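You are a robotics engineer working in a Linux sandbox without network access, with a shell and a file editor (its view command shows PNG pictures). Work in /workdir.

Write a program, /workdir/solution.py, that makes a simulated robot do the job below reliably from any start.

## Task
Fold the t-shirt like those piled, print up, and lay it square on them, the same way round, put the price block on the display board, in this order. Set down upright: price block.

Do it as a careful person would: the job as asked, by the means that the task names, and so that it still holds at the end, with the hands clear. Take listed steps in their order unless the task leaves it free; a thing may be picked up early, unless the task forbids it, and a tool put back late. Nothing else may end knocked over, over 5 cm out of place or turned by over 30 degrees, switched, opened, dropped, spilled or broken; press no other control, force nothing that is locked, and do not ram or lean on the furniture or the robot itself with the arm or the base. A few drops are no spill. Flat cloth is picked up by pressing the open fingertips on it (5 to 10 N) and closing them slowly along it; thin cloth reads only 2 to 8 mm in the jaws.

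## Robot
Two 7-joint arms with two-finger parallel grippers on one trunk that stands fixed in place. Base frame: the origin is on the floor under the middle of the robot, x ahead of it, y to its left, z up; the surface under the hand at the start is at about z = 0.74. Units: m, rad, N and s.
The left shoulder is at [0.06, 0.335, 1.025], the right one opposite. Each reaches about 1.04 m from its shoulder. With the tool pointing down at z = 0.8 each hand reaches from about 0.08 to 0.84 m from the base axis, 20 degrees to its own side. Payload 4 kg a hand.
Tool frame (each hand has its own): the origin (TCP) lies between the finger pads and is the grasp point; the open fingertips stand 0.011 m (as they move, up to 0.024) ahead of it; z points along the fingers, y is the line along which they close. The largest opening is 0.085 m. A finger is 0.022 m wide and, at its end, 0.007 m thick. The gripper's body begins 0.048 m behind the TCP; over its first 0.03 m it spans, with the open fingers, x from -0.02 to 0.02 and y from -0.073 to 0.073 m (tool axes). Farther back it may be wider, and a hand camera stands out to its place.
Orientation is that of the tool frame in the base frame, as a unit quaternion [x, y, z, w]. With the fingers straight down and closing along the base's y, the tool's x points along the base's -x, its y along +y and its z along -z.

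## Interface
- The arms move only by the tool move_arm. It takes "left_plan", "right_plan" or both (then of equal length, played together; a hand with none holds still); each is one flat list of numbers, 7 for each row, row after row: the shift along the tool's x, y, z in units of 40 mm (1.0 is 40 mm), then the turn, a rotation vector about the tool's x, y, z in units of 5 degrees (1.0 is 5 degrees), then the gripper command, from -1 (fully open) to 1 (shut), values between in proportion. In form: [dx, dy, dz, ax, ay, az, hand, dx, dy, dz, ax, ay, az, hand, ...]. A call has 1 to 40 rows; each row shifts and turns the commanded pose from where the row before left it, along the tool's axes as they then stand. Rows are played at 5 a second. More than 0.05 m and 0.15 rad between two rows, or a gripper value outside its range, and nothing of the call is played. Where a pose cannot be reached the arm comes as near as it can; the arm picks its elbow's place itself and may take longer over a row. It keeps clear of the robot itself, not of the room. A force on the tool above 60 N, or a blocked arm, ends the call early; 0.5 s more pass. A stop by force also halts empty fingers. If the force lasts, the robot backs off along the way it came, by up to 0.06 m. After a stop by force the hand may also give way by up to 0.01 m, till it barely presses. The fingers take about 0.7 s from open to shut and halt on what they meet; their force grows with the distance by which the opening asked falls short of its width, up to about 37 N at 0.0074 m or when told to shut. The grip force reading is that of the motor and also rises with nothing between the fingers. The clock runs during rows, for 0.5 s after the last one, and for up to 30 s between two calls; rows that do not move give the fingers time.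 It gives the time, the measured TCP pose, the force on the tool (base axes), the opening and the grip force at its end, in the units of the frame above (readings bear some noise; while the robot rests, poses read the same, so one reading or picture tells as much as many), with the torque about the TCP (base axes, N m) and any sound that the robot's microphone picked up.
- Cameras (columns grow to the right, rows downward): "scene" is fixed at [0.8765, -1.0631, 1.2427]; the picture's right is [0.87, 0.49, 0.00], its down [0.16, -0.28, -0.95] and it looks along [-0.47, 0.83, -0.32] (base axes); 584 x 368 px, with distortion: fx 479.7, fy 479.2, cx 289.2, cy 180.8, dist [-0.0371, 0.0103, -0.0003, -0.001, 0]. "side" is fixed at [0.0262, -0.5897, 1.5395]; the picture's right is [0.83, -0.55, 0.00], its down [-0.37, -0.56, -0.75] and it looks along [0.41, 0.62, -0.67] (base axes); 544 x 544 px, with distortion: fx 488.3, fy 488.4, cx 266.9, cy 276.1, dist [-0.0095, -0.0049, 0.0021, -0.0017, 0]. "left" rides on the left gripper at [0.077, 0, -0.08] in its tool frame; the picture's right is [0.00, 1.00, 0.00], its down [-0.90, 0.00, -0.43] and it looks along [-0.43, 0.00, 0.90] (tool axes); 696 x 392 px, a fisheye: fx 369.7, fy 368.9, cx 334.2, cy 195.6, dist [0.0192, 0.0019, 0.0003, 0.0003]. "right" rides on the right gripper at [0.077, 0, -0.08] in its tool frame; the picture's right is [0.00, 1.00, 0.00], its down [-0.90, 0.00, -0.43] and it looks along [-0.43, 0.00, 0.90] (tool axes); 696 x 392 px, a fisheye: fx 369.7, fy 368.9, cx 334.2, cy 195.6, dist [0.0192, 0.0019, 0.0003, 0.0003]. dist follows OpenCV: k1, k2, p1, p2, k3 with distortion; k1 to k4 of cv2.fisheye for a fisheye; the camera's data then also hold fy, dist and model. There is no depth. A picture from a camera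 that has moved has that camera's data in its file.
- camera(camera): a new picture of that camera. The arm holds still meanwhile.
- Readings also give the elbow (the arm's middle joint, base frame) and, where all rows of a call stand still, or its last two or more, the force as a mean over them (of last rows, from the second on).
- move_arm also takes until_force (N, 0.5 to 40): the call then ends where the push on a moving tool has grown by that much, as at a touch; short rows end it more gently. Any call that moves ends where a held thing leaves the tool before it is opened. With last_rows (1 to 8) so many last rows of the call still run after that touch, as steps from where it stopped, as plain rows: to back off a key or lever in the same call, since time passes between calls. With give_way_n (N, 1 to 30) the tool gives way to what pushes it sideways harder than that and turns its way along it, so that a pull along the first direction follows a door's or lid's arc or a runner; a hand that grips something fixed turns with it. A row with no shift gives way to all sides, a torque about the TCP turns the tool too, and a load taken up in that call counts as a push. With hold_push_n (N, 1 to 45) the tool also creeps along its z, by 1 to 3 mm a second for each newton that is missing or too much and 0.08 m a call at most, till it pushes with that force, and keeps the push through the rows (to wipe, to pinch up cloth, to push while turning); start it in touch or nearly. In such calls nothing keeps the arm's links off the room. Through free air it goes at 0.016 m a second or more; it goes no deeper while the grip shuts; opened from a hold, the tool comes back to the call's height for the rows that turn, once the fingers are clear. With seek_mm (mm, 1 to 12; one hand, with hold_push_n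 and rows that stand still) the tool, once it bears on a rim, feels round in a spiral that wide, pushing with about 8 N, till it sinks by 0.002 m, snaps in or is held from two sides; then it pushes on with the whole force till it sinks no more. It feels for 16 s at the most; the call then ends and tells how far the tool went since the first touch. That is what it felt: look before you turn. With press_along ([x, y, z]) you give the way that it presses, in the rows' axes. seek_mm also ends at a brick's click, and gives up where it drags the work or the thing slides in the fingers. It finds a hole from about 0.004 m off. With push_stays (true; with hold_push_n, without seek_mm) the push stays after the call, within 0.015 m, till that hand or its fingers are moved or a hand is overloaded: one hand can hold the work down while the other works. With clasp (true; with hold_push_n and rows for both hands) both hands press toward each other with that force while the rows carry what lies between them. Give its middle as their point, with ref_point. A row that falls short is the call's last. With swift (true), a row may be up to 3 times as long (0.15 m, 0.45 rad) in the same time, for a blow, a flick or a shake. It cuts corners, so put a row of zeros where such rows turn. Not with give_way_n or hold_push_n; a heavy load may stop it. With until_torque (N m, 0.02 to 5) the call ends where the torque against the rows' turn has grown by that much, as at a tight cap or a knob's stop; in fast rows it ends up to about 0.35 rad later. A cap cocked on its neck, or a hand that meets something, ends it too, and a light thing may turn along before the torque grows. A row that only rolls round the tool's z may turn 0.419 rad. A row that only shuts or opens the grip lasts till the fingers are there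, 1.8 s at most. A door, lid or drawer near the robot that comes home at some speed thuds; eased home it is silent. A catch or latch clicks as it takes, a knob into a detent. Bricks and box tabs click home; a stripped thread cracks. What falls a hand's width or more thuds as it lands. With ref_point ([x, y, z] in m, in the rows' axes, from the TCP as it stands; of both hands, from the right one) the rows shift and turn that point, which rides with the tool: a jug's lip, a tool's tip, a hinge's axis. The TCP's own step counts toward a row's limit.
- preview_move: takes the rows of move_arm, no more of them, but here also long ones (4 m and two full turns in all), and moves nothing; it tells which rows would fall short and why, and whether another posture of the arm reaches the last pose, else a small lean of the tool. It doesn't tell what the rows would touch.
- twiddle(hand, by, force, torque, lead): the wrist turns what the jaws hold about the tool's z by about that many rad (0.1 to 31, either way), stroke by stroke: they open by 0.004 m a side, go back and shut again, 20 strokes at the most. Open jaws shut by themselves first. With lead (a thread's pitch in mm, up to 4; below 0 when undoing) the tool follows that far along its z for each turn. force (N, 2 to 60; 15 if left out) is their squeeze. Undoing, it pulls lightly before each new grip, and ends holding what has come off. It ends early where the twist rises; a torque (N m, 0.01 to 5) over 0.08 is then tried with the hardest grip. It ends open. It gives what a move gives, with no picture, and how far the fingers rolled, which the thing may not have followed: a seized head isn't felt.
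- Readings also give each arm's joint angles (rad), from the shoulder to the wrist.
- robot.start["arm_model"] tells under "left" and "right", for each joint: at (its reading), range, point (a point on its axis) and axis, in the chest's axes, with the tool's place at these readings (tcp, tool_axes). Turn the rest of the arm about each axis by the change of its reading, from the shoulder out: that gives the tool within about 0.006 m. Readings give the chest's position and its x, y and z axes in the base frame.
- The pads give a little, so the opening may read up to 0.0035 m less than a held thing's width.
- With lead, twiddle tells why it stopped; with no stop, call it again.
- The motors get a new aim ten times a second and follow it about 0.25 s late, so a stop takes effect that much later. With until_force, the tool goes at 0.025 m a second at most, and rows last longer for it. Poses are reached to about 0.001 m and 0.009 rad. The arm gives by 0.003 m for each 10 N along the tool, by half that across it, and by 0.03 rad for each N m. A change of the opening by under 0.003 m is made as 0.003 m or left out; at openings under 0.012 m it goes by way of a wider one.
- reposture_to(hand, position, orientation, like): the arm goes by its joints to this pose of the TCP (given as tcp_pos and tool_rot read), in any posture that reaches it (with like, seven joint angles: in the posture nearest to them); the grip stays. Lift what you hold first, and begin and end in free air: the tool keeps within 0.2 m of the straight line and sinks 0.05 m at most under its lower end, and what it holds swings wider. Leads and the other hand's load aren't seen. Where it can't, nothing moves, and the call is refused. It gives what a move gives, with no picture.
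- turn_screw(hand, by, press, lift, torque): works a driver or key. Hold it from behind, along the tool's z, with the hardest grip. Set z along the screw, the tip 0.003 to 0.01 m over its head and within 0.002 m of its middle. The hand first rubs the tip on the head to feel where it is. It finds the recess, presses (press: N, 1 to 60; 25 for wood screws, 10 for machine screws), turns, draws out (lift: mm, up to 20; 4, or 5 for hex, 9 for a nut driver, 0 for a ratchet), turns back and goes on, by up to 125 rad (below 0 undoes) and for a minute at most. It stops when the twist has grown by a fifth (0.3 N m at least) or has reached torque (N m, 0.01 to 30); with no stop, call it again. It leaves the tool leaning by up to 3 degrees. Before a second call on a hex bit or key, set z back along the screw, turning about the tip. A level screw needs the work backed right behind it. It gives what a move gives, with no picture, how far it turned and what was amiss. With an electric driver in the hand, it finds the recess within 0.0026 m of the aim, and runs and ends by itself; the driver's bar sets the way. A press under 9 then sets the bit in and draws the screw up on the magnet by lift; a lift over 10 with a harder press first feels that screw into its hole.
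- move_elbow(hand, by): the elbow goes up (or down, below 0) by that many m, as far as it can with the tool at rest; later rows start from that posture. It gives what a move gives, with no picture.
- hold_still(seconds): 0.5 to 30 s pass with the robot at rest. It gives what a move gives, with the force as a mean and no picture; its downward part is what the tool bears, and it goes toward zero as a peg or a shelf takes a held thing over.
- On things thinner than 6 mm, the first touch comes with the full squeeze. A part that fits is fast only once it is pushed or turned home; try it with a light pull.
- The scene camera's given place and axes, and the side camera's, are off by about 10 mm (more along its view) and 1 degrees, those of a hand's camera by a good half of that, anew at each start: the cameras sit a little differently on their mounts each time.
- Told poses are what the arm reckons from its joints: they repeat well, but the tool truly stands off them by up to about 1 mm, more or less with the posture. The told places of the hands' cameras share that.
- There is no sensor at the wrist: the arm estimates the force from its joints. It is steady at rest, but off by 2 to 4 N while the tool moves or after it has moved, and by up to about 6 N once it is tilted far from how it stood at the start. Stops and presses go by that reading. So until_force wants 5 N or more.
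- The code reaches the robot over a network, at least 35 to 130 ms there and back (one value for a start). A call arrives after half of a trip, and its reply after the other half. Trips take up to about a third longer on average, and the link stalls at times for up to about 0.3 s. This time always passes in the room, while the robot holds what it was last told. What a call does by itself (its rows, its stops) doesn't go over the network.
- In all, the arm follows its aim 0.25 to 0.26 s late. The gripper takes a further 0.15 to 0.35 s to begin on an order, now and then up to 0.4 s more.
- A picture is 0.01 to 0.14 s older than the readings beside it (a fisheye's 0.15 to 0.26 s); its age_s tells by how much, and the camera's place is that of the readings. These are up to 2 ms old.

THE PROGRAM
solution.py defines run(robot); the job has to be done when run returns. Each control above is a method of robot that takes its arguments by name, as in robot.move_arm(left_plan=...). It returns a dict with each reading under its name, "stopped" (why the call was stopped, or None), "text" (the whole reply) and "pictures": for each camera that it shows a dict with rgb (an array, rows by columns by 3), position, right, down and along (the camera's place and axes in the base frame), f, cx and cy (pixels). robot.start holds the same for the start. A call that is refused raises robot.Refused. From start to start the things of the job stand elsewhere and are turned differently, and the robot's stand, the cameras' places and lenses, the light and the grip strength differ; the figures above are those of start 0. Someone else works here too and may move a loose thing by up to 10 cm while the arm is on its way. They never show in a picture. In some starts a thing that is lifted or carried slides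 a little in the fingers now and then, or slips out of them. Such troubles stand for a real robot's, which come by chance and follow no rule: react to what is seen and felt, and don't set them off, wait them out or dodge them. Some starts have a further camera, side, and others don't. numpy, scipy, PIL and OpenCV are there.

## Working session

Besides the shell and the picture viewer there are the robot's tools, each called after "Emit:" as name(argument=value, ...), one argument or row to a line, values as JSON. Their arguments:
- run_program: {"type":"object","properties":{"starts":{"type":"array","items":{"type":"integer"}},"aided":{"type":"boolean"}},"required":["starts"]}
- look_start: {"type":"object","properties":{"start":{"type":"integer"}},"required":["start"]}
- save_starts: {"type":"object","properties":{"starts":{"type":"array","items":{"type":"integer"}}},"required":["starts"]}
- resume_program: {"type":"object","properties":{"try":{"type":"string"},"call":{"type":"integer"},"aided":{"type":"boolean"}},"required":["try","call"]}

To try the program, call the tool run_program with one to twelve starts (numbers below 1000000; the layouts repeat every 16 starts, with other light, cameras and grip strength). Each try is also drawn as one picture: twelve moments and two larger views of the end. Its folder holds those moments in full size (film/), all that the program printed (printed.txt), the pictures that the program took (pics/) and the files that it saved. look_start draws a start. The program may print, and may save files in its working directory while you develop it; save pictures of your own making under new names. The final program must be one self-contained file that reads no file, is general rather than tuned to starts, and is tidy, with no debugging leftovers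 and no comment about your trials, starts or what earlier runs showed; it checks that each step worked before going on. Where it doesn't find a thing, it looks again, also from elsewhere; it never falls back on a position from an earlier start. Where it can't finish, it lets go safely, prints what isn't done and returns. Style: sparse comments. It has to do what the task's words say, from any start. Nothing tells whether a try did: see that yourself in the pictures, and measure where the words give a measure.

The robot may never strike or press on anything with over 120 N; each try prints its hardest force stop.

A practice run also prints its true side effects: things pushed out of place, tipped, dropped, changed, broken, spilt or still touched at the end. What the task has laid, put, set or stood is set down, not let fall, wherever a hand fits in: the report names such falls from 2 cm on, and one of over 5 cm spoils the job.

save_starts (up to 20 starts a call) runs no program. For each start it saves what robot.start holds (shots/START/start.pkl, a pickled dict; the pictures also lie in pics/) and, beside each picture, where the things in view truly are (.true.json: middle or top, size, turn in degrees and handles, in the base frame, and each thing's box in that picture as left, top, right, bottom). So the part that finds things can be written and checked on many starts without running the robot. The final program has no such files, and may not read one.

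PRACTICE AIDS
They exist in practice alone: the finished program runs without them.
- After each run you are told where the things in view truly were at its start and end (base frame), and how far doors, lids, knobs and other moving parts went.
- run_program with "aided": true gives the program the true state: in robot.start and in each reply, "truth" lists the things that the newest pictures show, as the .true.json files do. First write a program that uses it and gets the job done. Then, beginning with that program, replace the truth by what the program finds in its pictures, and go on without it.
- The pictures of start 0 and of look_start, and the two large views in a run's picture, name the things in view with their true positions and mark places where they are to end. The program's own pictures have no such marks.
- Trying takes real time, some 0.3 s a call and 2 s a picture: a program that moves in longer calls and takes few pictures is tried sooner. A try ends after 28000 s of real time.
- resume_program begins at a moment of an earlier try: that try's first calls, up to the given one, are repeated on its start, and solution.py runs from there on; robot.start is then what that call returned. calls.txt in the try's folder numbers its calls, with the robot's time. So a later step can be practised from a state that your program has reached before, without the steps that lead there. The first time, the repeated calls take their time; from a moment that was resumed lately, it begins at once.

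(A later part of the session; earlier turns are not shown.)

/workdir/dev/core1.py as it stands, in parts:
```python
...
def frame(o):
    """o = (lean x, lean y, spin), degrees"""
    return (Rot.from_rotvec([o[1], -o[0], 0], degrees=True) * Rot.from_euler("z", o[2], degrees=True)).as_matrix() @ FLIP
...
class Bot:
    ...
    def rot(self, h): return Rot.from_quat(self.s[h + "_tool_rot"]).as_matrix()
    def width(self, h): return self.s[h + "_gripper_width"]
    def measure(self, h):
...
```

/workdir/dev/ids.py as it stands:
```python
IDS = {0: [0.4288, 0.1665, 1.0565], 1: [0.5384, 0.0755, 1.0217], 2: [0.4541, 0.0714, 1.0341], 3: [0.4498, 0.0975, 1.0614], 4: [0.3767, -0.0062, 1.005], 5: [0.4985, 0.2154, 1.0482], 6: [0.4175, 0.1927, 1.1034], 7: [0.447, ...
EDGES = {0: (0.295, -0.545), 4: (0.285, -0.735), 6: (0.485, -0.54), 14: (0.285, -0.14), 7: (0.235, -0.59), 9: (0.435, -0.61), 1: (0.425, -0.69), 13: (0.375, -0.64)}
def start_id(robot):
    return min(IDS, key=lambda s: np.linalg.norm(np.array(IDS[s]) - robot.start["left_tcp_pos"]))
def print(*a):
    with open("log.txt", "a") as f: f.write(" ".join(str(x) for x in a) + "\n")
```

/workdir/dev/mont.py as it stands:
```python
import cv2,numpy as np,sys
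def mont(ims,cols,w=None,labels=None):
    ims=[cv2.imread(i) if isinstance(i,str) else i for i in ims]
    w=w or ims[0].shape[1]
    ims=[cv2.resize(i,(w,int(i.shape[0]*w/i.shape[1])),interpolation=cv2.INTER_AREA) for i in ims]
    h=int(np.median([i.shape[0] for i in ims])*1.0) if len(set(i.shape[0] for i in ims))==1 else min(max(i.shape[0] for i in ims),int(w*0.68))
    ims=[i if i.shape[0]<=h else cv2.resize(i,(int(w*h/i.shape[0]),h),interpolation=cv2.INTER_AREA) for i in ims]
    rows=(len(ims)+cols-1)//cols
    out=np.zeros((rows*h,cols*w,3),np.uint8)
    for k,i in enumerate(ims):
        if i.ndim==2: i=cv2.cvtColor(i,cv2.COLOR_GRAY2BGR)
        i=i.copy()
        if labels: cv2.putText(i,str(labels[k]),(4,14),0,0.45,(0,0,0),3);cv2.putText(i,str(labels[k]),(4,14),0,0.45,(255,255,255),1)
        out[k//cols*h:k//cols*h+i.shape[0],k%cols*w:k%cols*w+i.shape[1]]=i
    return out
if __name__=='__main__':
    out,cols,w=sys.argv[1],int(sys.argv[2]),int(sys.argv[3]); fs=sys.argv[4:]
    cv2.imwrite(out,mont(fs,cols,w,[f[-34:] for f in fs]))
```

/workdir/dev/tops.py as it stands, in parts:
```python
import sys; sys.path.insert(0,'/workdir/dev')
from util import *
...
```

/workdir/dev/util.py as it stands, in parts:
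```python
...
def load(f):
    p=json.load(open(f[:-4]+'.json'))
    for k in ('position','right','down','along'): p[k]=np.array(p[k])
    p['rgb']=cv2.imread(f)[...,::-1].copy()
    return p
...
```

View /tmp/m1.jpg

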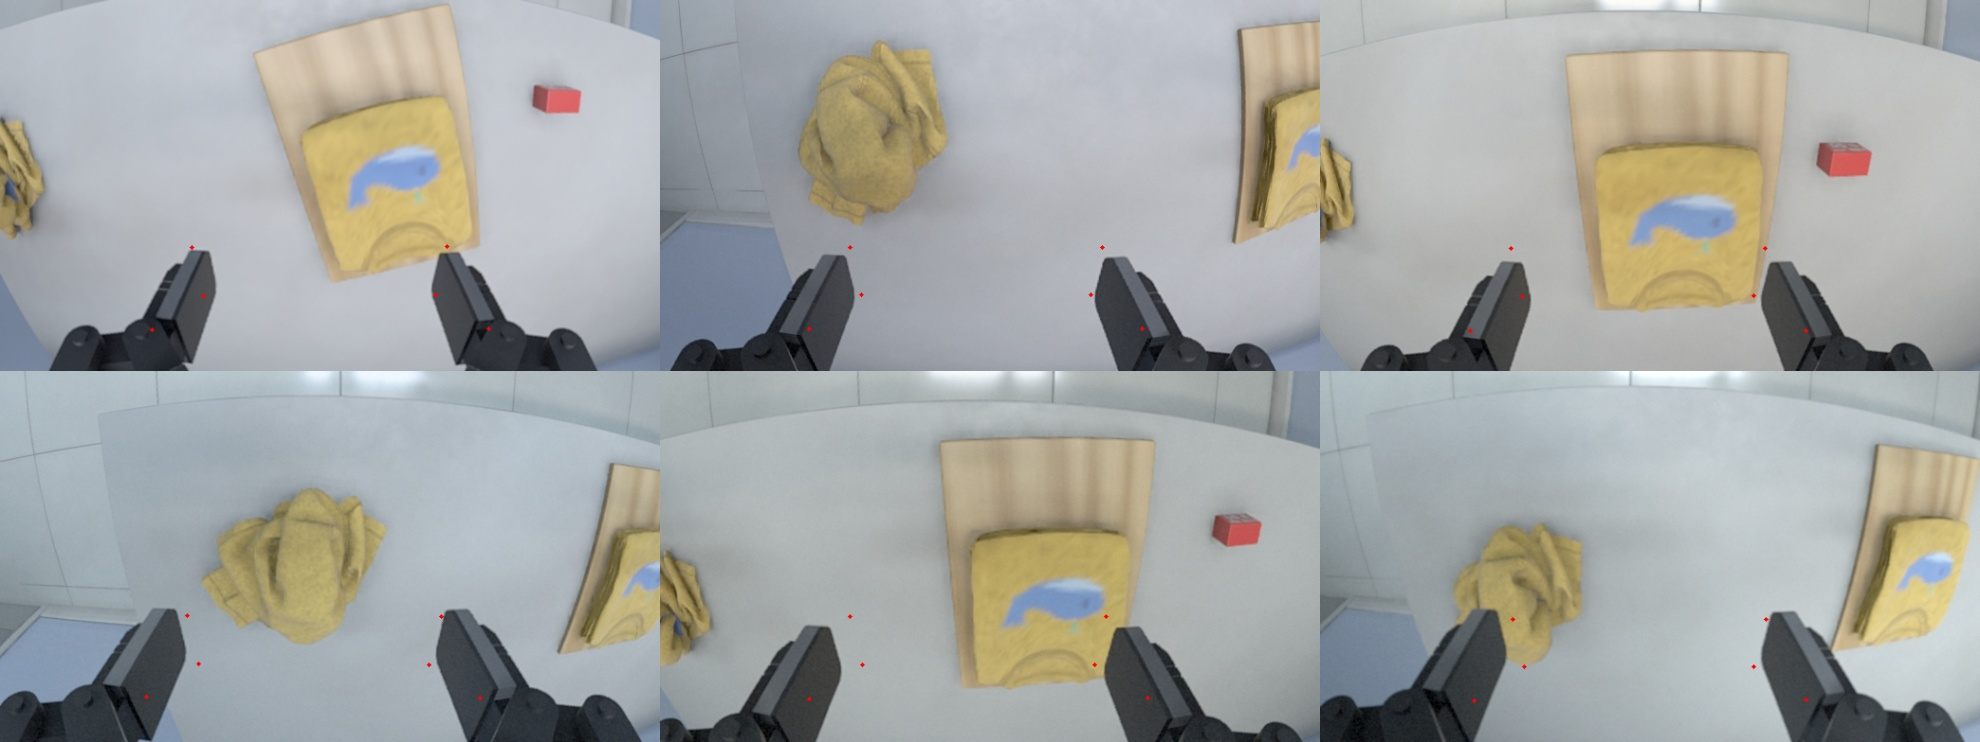

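```bash
mkdir -p /workdir/src; cd /workdir; cat > src/a_head.py <<'E'
"""Fold the t-shirt onto its pile, then stand the price block on the display board."""
import cv2
import numpy as np
from scipy.ndimage import map_coordinates
from scipy.optimize import least_squares, minimize
from scipy.spatial.transform import Rotation as Rot

HANDS = ("left", "right")
SIDE = {"left": 1, "right": -1}
OTHER = {"left": "right", "right": "left"}
SHOULDER = {h: np.array([0.06, 0.335 * SIDE[h], 1.025]) for h in HANDS}
TABLE = 0.74
OPEN = 0.085


def unit(deg):
    return np.array([np.cos(np.radians(deg)), np.sin(np.radians(deg))])


def azim(v):
    return float(np.degrees(np.arctan2(v[1], v[0])))


def wrap(deg, half=180):
    return (deg + half) % (2 * half) - half


def norm(v):
    return float(np.linalg.norm(v))


def axes(deg):
    """Rows: the direction deg and the direction to its left."""
    return np.array([unit(deg), unit(deg + 90)])


E
cat > src/c_view.py <<'E'
# ---------------------------------------------------------------- pictures

def finger_outline():
    """Points on the open pads' outline as a hand camera sees it, in the tool frame."""
    corners = np.array([[0.011, 0.0495, 0.001], [0.011, 0.0495, 0.011], [0.011, 0.0425, 0.011],
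                        [-0.011, 0.0425, 0.011], [-0.011, 0.0425, -0.022]])
    line = np.concatenate([np.linspace(a, b, 7)[1:-1] for a, b in zip(corners, corners[1:])])
    return np.concatenate([line, line * [1, -1, 1]])


def sample(image, uv):
    return map_coordinates(image, [uv[..., 1], uv[..., 0]], order=1, mode="nearest")


def signed_distance(mask):
    mask = mask.astype(np.uint8)
    outside, inside = (cv2.distanceTransform(m, cv2.DIST_L2, 5) for m in (1 - mask, mask))
    return cv2.GaussianBlur(outside - inside + mask - 0.5, (0, 0), 0.8)


class View:
    """A hand camera's picture. mount: the camera's shift and turn on its mount, in its own axes."""

    def __init__(self, pic, mount=None):
        self.pic = pic
        self.rgb = np.asarray(pic["rgb"], np.uint8)
        self.remount(np.zeros(6) if mount is None else mount)

    def remount(self, mount):
        told = np.array([self.pic[k] for k in ("right", "down", "along")], float).T
        self.origin = np.array(self.pic["position"], float) + told @ mount[:3]
        self.axes = told @ Rot.from_rotvec(mount[3:]).as_matrix()

    def project(self, points):
        d = (np.asarray(points, float) - self.origin) @ self.axes
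        r = np.hypot(d[..., 0], d[..., 1]) + 1e-9
        t = np.arctan2(r, d[..., 2])
        scale = t * np.polyval([*self.pic["dist"][::-1], 1], t * t) / r
        return np.stack([self.pic["cx"] + self.pic["f"] * d[..., 0] * scale,
                         self.pic["cy"] + self.pic["fy"] * d[..., 1] * scale], -1)

    def find_mount(self, tcp, tool):
        """The mounting error that puts the open fingers where the picture shows them."""
        value = cv2.GaussianBlur(self.rgb.max(2).astype(np.float32), (0, 0), 0.7)
        dark = value < np.maximum(0.6 * cv2.dilate(value, np.ones((7, 7))), 0.45 * np.median(value))
        _, labels = cv2.connectedComponents(cv2.morphologyEx(dark.astype(np.uint8), cv2.MORPH_OPEN, np.ones((5, 5))))
        distance = signed_distance(np.isin(labels, labels[-1][labels[-1] > 0]))
        points = tcp + finger_outline() @ tool.T
        spread = np.array([0.004] * 3 + [0.006] * 3)

        def misfit(x):
            self.remount(x * spread)
            return np.concatenate([sample(distance, self.project(points)), x])

        fits = [least_squares(misfit, [x, y, 0, 0, 0, 0], loss="soft_l1", diff_step=1e-3)
                for x in (-1.5, 0.01, 1.5) for y in (-1, 1)]
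        return min(fits, key=lambda f: f.cost).x * spread


E
cat > /tmp/a.py <<'E'
import sys,json,pickle
exec(open('/workdir/src/a_head.py').read()+open('/workdir/src/c_view.py').read())
E0=[];E1=[];M=[]
for s in range(20):
    st=pickle.load(open(f'/workdir/shots/{s}/start.pkl','rb'))
    T=json.load(open(f'/workdir/shots/{s}/pics/000_scene.true.json'))['things']
    B=[t for t in T if t['name']=='display board' and 'centre' in t]
    if not B: continue
    B=B[0]
    for h in ('left',):
        R=Rot.from_quat(st[h+'_tool_rot']).as_matrix(); t=np.array(st[h+'_tcp_pos'])
        v=View(st['pictures'][h]); m=v.find_mount(t,R); M.append(m)
        A=axes(B['yaw']+90); c=np.array(B['centre'][:2])
        im=cv2.GaussianBlur(v.rgb.astype(np.float32),(0,0),0.7); im/=np.median(im.reshape(-1,3),0)
        d=signed_distance(im[...,2]/im[...,0]<0.8)
        P=np.concatenate([np.linspace([-0.17,-0.1],[-0.17,0.1],10),np.linspace([-0.16,-0.115],[-0.08,-0.115],6),np.linspace([-0.16,0.115],[-0.08,0.115],6)])
        out=[]
        for mm in (np.zeros(6),m):
            v.remount(mm)
            def f(x):
                Q=c+x[:2]+(P-[-0.15,0])@axes(B['yaw']+90+x[2]*100)+np.array([-0.15,0])@A
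                return sample(d,v.project(np.c_[Q,np.full(len(Q),0.752)]))
            r=least_squares(f,[1e-3,1e-3,1e-3],loss='soft_l1',diff_step=1e-2); out.append(r.x[:2]*1000)
        print(s,h,np.round(m*1000,1),np.round(out,1).tolist(),round(r.cost,1))
        if r.cost<10: E0.append(out[0]);E1.append(out[1])
print(np.mean(E0,0),np.std(E0,0),np.mean(E1,0),np.std(E1,0),np.mean(M,0)*1000,np.std(M,0)*1000)
E
time python3 /tmp/a.py
```

```text
0 left [ -2.   -2.9 -11.4   5.   -2.2 -10.2] [[7.9, 5.6], [-1.7, 0.8]] 6.3
1 left [-3.1 -4.  -1.1  7.5 -1.3 -3. ] [[5.4, 4.3], [-1.4, 0.4]] 10.6
2 left [ 1.9 -0.4 14.5  1.7  0.1 -2.2] [[-6.9, -1.5], [-3.2, -0.6]] 8.9
3 left [-2.3 -0.5  6.2  5.8 -1.6 -0.2] [[-6.1, 4.6], [-6.7, 0.5]] 3.7
4 left [ 2.8 -4.1 13.1  1.5 -0.2  0.2] [[-0.1, -2.1], [-0.2, -0.1]] 7.4
5 left [-0.2 -2.2 11.3  4.   2.9  7.7] [[-5.7, -2.0], [-9.7, -1.3]] 540.7
7 left [-3.1 -1.6  9.5  4.4  3.1 19.1] [[1.5, -6.7], [1.0, -4.2]] 494.4
8 left [-0.6 -3.3  3.9  8.5 -1.1 -4.1] [[3.9, 2.0], [-1.1, 0.2]] 9.0
9 left [-5.3 -2.6  1.   7.6  0.5  6.7] [[0.3, 3.1], [-4.8, -1.6]] 7.1
10 left [ 7.8 -0.9  3.4 11.2  2.3  1.5] [[-4.8, -11.1], [-6.6, -2.2]] 582.7
11 left [-2.4  4.2 -1.   4.9  0.6  0.2] [[-2.7, 0.7], [-1.0, -1.5]] 315.4
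12 left [-0.3 -0.7  1.8 13.3 -1.1 -2.2] [[-1.0, 0.4], [-5.3, -0.6]] 11.0
13 left [ 2.4  2.4  4.9 11.2  1.3  0.8] [[-3.2, -2.5], [-1.8, 0.9]] 396.2
14 left [ -0.1  -4.8 -11.3   5.3  -0.5  -1.4] [[8.8, -2.3], [-3.0, -1.1]] 1.5
15 left [-6.6 -3.  -5.5  7.8 -1.2 -0.5] [[-1.0, 5.1], [1.6, -3.2]] 570.8
16 left [ -0.7  -5.3 -12.5   5.3   1.4   4. ] [[-36.9, 2.6], [-0.6, 4.5]] 630.8
17 left [ 3.3 -1.7  2.9  5.3  2.9 10.1] [[0.5, -7.9], [-2.8, -2.5]] 4.2
18 left [ -1.6  -2.1 -11.7   4.8  -1.4 -11. ] [[4.4, 2.0], [-3.2, -1.9]] 6.8
19 left [2.9 0.9 7.1 5.9 0.9 0.3] [[-5.8, -3.5], [-4.7, -1.4]] 7.5
[ 0.68843177 -0.00173727] [5.36822211 3.95087875] [-3.14325964 -0.76110097] [1.8197173  1.04128313] [-0.37151919 -1.71835647  1.33387595  6.35795904  0.28773206  0.83191235] [3.279467   2.33994819 8.27307495 2.98608339 1.61905877 6.64930344]
real	0m3.361s
user	0m2.900s
sys	0m0.241s
```

```bash
cd /workdir; sed -i 's/spread = np.array(\[0.004\] \* 3 + \[0.006\] \* 3)/spread = np.array([0.003, 0.003, 0.008, 0.006, 0.006, 0.006])/' src/c_view.py; cat > /tmp/b.py <<'E'
import sys,json,pickle
exec(open('/workdir/src/a_head.py').read()+open('/workdir/src/c_view.py').read().replace("        points = tcp +","        self.D=distance\n        points = tcp +"))
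V=[]
for s in range(20):
    st=pickle.load(open(f'/workdir/shots/{s}/start.pkl','rb'))
    for h in HANDS:
        R=Rot.from_quat(st[h+'_tool_rot']).as_matrix(); t=np.array(st[h+'_tcp_pos'])
        v=View(st['pictures'][h]); m=v.find_mount(t,R); V.append([v,t,R,m,st[h+'_gripper_width']])
def outl(p,w):
    x1,x0,yi,yo,z,_=np.array([0.011,-0.011,0.0425,0.0495,0.011,0])+p*0.001
    c=np.array([[x1,yo,0.001],[x1,yo,z],[x1,yi,z],[x0,yi,z],[x0,yi,-0.022]])
    line = np.concatenate([np.linspace(a, b, 7)[1:-1] for a, b in zip(c, c[1:])])
    return np.concatenate([line, line * [1, -1, 1]])
sp=np.array([0.003, 0.003, 0.008, 0.006, 0.006, 0.006])
def f(X):
    out=[]
    for i,(v,t,R,m,w) in enumerate(V):
        x=X[6+6*i:12+6*i]; v.remount(x*sp)
        out+= [sample(v.D,v.project(t+outl(X[:6],w)@R.T)),x]
    return np.concatenate(out+[X[:6]*0.5])
r=least_squares(f,np.concatenate([np.zeros(6)+0.01]+[v[3]/sp for v in V]),loss='soft_l1',diff_step=1e-3,max_nfev=15)
print(r.x[:6],r.cost); M=r.x[6:].reshape(-1,6)*sp*1000; print(M.mean(0),M.std(0)); print(np.round(r.fun[:-6].reshape(40,-1)[:,:40].mean(0),2)); print(np.round(r.fun[:-6].reshape(40,-1)[:,:40].std(1),2))
E
time python3 /tmp/b.py
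```

```text
[-2.99308232e+00 -4.25109453e-01  6.50349441e-01  1.99144859e+00
  5.01447648e-01  2.00281236e-15] 990.4334320432147
[-0.09618603 -0.08043277  0.1156287   0.65718198  0.47134287 -0.38603637] [3.42636108 3.00785325 6.98342903 1.45931439 2.57276672 7.20638657]
[-0.07  1.41  2.52  3.49  3.9   2.75  1.46  0.08 -0.42 -0.52 -0.13 -0.07
 -0.03 -0.03  0.29  0.05  0.11  0.08  0.06 -0.1  -0.7   0.71  1.05  1.42
  1.65  1.32  0.69 -0.01 -0.28 -0.35 -0.01  0.01  0.04  0.08  0.37  0.04
 -0.02 -0.05 -0.09 -0.27]
[0.31 2.86 0.47 3.18 0.43 3.09 0.43 2.9  0.78 3.01 0.53 0.35 0.29 3.3
 0.45 3.14 0.4  2.82 0.4  3.32 1.4  2.41 1.43 3.12 2.25 2.8  2.77 2.88
 2.71 0.39 2.04 2.46 0.34 2.71 0.4  0.51 0.3  0.35 0.32 2.54]
real	0m23.385s
user	0m23.875s
sys	0m0.267s
```

```bash
cd /workdir; cat > /tmp/c.py <<'E'
import sys,json,pickle
sys.path.insert(0,'/workdir/dev'); from mont import mont
exec(open('/workdir/src/a_head.py').read()+open('/workdir/src/c_view.py').read().replace("        points = tcp +","        self.D=distance\n        points = tcp +"))
ims=[]
for s in (0,1,12):
    st=pickle.load(open(f'/workdir/shots/{s}/start.pkl','rb'))
    for h in HANDS:
        R=Rot.from_quat(st[h+'_tool_rot']).as_matrix(); t=np.array(st[h+'_tcp_pos'])
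        v=View(st['pictures'][h]); m=v.find_mount(t,R); v.remount(m)
        im=v.rgb[...,::-1].copy(); im[abs(v.D)<0.5]=(0,255,0)
        im=cv2.resize(im,None,fx=3,fy=3,interpolation=cv2.INTER_NEAREST)
        for uv in v.project(t+finger_outline()@R.T): cv2.circle(im,tuple(int(round(a*3+1)) for a in uv),2,(0,0,255),-1)
        ims.append(im[720:,360:720])
cv2.imwrite('/tmp/m1.jpg',mont(ims,6,300))
E
python3 /tmp/c.py
```

```text
(no output)
```

View /tmp/m1.jpg

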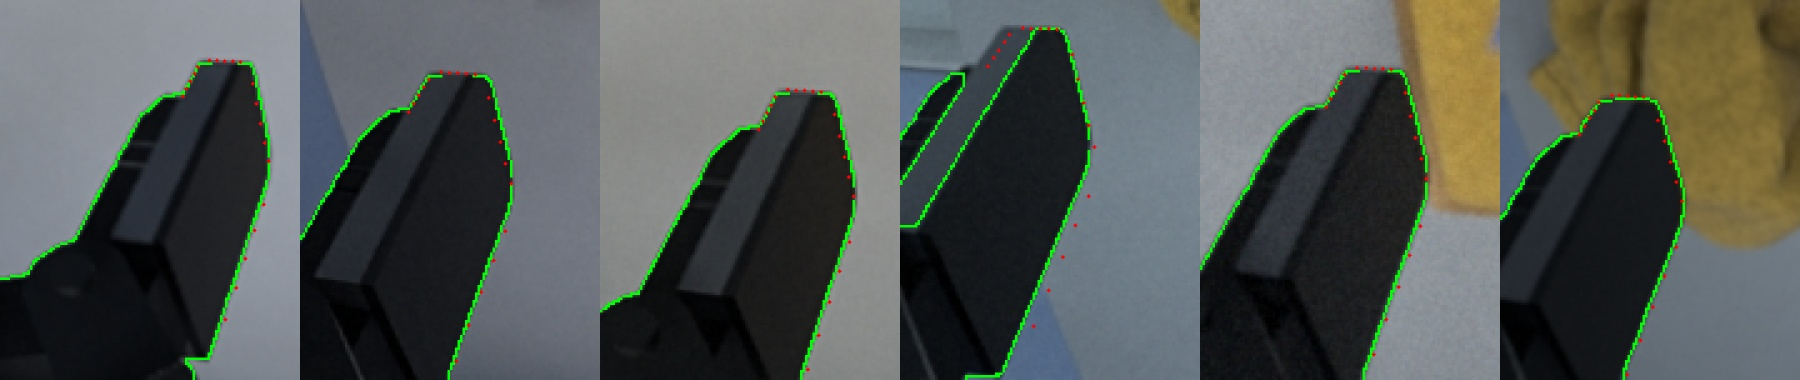

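```bash
cd /workdir; python3 - <<'E'
s=open('src/c_view.py').read()
s=s.replace('''    corners = np.array([[0.011, 0.0495, 0.001], [0.011, 0.0495, 0.011], [0.011, 0.0425, 0.011],
                        [-0.011, 0.0425, 0.011], [-0.011, 0.0425, -0.022]])''','''    corners = np.array([[0.011, 0.045, 0.011], [0.011, 0.0425, 0.011], [-0.011, 0.0425, 0.011], [-0.011, 0.0425, -0.02]])''')
open('src/c_view.py','w').write(s)
s=open('/tmp/b.py').read()
s=s.replace("[[x1,yo,0.001],[x1,yo,z],","[[x1,yi+0.0025,z],").replace("-0.022]","-0.02]")
open('/tmp/b.py','w').write(s)
E
python3 /tmp/b.py; python3 /tmp/a.py | tail -1
```

```text
[-4.84496356e-01  2.75884773e+00 -1.21986434e+00 -5.07683422e-16
 -2.73750198e+00  2.89767408e-15] 86.9665120940157
[-0.05308231  0.09998336  1.16357456 -0.12081146  0.40156668  0.34407493] [3.31535464 2.88249774 6.62243918 0.97631241 1.7167404  5.93584568]
[-0.06 -0.11 -0.1   0.05  0.44 -0.18 -0.11 -0.06 -0.1   0.22 -0.01 -0.01
  0.01  0.03  0.   -0.1  -0.13 -0.11  0.03  0.42 -0.15 -0.1  -0.05 -0.02
  0.29  0.06  0.01 -0.02 -0.08 -0.11 -0.02  0.03  0.15 -0.02  0.07  0.06]
[0.43 0.27 0.29 0.42 0.34 0.48 0.28 0.41 0.37 0.29 0.37 0.25 0.3  0.34
 0.61 0.33 0.28 0.5  0.38 0.42 0.47 0.31 0.37 0.46 0.19 0.45 0.32 0.52
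 0.37 0.39 0.44 0.27 0.41 0.17 0.4  0.41 0.46 0.45 0.3  0.45]
[1.11439276 0.39311528] [5.29267754 3.96856245] [-3.28926959 -0.47920266] [1.89460636 1.11623754] [-0.29858592 -1.79812046  1.13145467  5.96400971  0.18226054  1.12617892] [3.27975597 2.31580044 8.13723696 1.17845296 1.46212213 6.86891975]
```

```bash
cd /workdir; python3 - <<'E'
s=open('src/c_view.py').read()
s=s.replace('''    corners = np.array([[0.011, 0.045, 0.011], [0.011, 0.0425, 0.011], [-0.011, 0.0425, 0.011], [-0.011, 0.0425, -0.02]])''','''    corners = np.array([[10.5, 43.8, 8.3], [10.5, 41.3, 8.3], [-8.2, 41.3, 8.3], [-8.2, 41.3, -20]]) / 1000''')
open('src/c_view.py','w').write(s)
E
python3 /tmp/a.py
```

```text
0 left [ -1.8  -1.7 -12.    0.4  -3.2 -10.8] [[7.9, 5.6], [0.9, 0.6]] 4.1
1 left [-2.8 -3.  -2.   1.  -1.7 -3. ] [[5.4, 4.3], [1.4, 0.5]] 5.9
2 left [ 1.8  0.9 13.1 -0.4  0.6 -2. ] [[-6.9, -1.5], [-1.8, -0.4]] 3.8
3 left [-2.1  0.3  4.8 -0.7 -1.1  1.1] [[-6.1, 4.6], [-3.7, 1.3]] 0.7
4 left [ 2.7 -2.5 11.9  1.2  0.9  1.7] [[-0.1, -2.1], [1.0, 0.5]] 2.3
5 left [-0.  -0.9 10.2  0.3  1.8  8.3] [[-5.7, -2.0], [3.2, -1.1]] 541.4
7 left [-2.8 -0.4  8.3  0.3  2.  19.2] [[1.5, -6.7], [3.1, -4.3]] 492.7
8 left [-0.5 -2.5  3.   0.9 -1.5 -3.8] [[3.9, 2.0], [2.3, 0.2]] 4.9
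9 left [-5.1 -1.7  0.1  0.4  0.6  6.6] [[0.3, 3.1], [-1.3, -1.1]] 3.1
10 left [ 7.6 -0.3  3.1 -0.2  2.6  0.2] [[-4.8, -11.1], [3.2, -3.2]] 583.1
11 left [-2.   5.3 -1.3 -1.6 -0.  -1.4] [[-2.7, 0.7], [2.0, -1.6]] 313.7
12 left [-0.6 -0.1  2.2 -0.1 -0.6 -0.7] [[-1.0, 0.4], [-0.2, -0.5]] 8.7
13 left [ 2.9  3.1  5.1 -0.8 -0.2 -1. ] [[-3.2, -2.5], [3.0, 0.5]] 394.9
14 left [ -0.   -3.4 -11.7   1.   -0.5   1.8] [[8.8, -2.3], [0.6, -0.1]] 0.3
15 left [-6.7 -1.7 -5.3  0.7 -0.1  1.4] [[-1.0, 5.1], [5.5, -2.5]] 569.9
16 left [ -0.6  -4.  -12.8   0.9   1.7   4.4] [[-36.9, 2.6], [11.7, 5.6]] 633.2
17 left [ 3.  -0.7  1.9  0.1  4.3 10.6] [[0.5, -7.9], [0.4, -1.9]] 1.5
18 left [ -1.6  -1.1 -12.3   0.6  -1.2 -11.7] [[4.4, 2.0], [-0.6, -1.9]] 3.9
19 left [ 2.8  1.7  5.8 -1.   1.7  0.6] [[-5.8, -3.5], [-1.7, -0.9]] 3.1
[0.93890045 0.39421384] [5.10067044 3.79961102] [-0.22460396 -0.30295912] [1.60795372 0.95500531] [-0.31585572 -0.66404052  0.63024511  0.14408431  0.31122054  1.14714318] [3.19737636 2.22165328 7.99779045 0.76067392 1.73813807 6.81363299]
```

```bash
cd /workdir; cat > /tmp/a.py <<'E'
import sys,json,pickle,glob
exec(open('/workdir/src/a_head.py').read()); exec(open('/workdir/dev/ids.py').read().split('def start_id')[0])
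for s in range(16):
    T={}
    for f in glob.glob(f'/workdir/shots/{s}/pics/*.true.json'):
        for t in json.load(open(f))['things']:
            if 'centre' in t: T[t['name']+(str(t['centre'][2]>0.77) if 'folded' in t['name'] else '')]=t
    B=T['display board']; C=np.array(B['centre'][:2])+np.array([[a*0.17,b*0.115] for a in(-1,1) for b in (-1,1)])@axes(B['yaw']+90)
    H=np.array(T['yellow t-shirt']['corners']); P=T['folded yellow t-shirtTrue']; Q=T['folded yellow t-shirtFalse']
    print(s,'edge',EDGES.get(s),'board x %.3f y %.3f yaw %d'%(*C.min(0),B['yaw']+90),'block',T['price block']['centre'][:2],'heap',H.min(0)[:2],H.max(0)[:2],'pile',P['centre'][:2],np.round(axes(B['yaw']+90)@(np.array(P['centre'][:2])-B['centre'][:2]),3),P['yaw']-B['yaw'],Q['yaw']-B['yaw'])
E
python3 /tmp/a.py
```

```text
0 edge (0.295, -0.545) board x 0.306 y 0.088 yaw 16 block [0.403, 0.467] heap [ 0.418 -0.464] [ 0.638 -0.295] pile [0.534, 0.253] [ 0.034 -0.001] 1.0 0.0
1 edge (0.425, -0.69) board x 0.471 y -0.002 yaw 2 block [0.585, 0.312] heap [ 0.551 -0.572] [ 0.727 -0.334] pile [0.679, 0.118] [ 0.034 -0.002] 1.0 -1.0
2 edge None board x 0.414 y 0.034 yaw 3 block [0.511, 0.403] heap [ 0.548 -0.553] [ 0.753 -0.343] pile [0.624, 0.158] [ 0.034 -0.002] 1.0 -1.0
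3 edge None board x 0.407 y 0.056 yaw -7 block [0.519, 0.378] heap [ 0.6   -0.596] [ 0.762 -0.352] pile [0.623, 0.185] [ 0.033 -0.002] 1.0 -1.0
4 edge (0.285, -0.735) board x 0.333 y -0.033 yaw 2 block [0.411, 0.31] heap [ 0.353 -0.704] [ 0.532 -0.468] pile [0.54, 0.087] [ 0.033 -0.002] 0.0 -1.0
5 edge None board x 0.382 y 0.175 yaw 2 block [0.472, 0.503] heap [ 0.402 -0.385] [ 0.605 -0.171] pile [0.589, 0.295] [ 0.033 -0.002] 1.0 0.0Traceback (most recent call last):
  File "/tmp/a.py", line 8, in <module>
    B=T['display board']; C=np.array(B['centre'][:2])+np.array([[a*0.17,b*0.115] for a in(-1,1) for b in (-1,1)])@axes(B['yaw']+90)
      ~^^^^^^^^^^^^^^^^^
KeyError: 'display board'
```

```bash
cd /workdir; sed -i "s/    B=T\['display board'\];/    if 'display board' not in T: print(s,T); continue\n    B=T['display board'];/; s/for s in range(16)/for s in range(6,16)/" /tmp/a.py; python3 /tmp/a.py 2>&1 | cut -c1-900; python3 dev/mont.py /tmp/m1.jpg 6 340 $(for s in 3 4 5 6 7 8 9 10 11 12 13 14 15 16 17; do echo shots/$s/pics/000_right.png shots/$s/pics/000_left.png; done)
```

```text
6 {'yellow t-shirt': {'name': 'yellow t-shirt', 'centre': [0.707, -0.388, 0.772], 'corners': [[0.627, -0.308, 0.744], [0.715, -0.515, 0.748], [0.787, -0.462, 0.742], [0.671, -0.271, 0.743]], 'top_z': 0.851, 'own_corners': [[0.63, -0.367, 0.741], [0.701, -0.383, 0.741], [0.722, -0.497, 0.741], [0.679, -0.298, 0.741]], 'lies_open': 0.2, 'neck': [0.779, -0.436, 0.745], 'box': [-7, 226, 81, 333]}, 'price block': {'name': 'price block', 'centre': [0.599, 0.504, 0.758], 'size': [0.056, 0.03, 0.036], 'yaw': -114.0, 'tilt': 0, 'foot_top_z': [0.74, 0.776], 'box': [516, 210, 561, 251]}}
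7 edge (0.235, -0.59) board x 0.265 y 0.067 yaw -3 block [0.358, 0.454] heap [ 0.28  -0.552] [ 0.495 -0.363] pile [0.474, 0.187] [ 0.033 -0.002] 1.0 -1.0
8 edge None board x 0.369 y 0.059 yaw 7 block [0.456, 0.411] heap [ 0.464 -0.548] [ 0.661 -0.327] pile [0.585, 0.196] [ 0.033 -0.002] 1.0 0.0
9 edge (0.435, -0.61) board x 0.467 y 0.050 yaw -13 block [0.585, 0.46] heap [ 0.496 -0.576] [ 0.703 -0.367] pile [0.691, 0.191] [ 0.033 -0.002] 1.0 0.0
10 edge None board x 0.353 y 0.091 yaw -9 block [0.481, 0.453] heap [ 0.548 -0.523] [ 0.697 -0.277] pile [0.572, 0.224] [ 0.034 -0.002] 1.0 -1.0
11 edge None board x 0.367 y 0.110 yaw -9 block [0.478, 0.461] heap [ 0.484 -0.487] [ 0.696 -0.29 ] pile [0.585, 0.242] [ 0.033 -0.003] 0.0 -1.0
12 edge None board x 0.463 y 0.169 yaw -3 block [0.588, 0.545] heap [ 0.588 -0.463] [ 0.767 -0.227] pile [0.672, 0.289] [ 0.033 -0.002] 1.0 -1.0
13 edge (0.375, -0.64) board x 0.403 y 0.032 yaw 5 block [0.534, 0.4] heap [ 0.57 -0.6 ] [ 0.721 -0.355] pile [0.615, 0.161] [ 0.033 -0.003] 1.0 -1.0
14 edge (0.285, -0.14) board x 0.313 y 0.523 yaw -15 block [0.414, 0.911] heap [ 0.405 -0.064] [0.627 0.085] pile [0.539, 0.667] [ 0.034 -0.002] 0.0 -1.0
15 edge None board x 0.319 y 0.178 yaw -3 block [0.43, 0.504] heap [ 0.351 -0.511] [ 0.565 -0.318] pile [0.529, 0.298] [ 0.034 -0.002] 0.0 -1.0
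```

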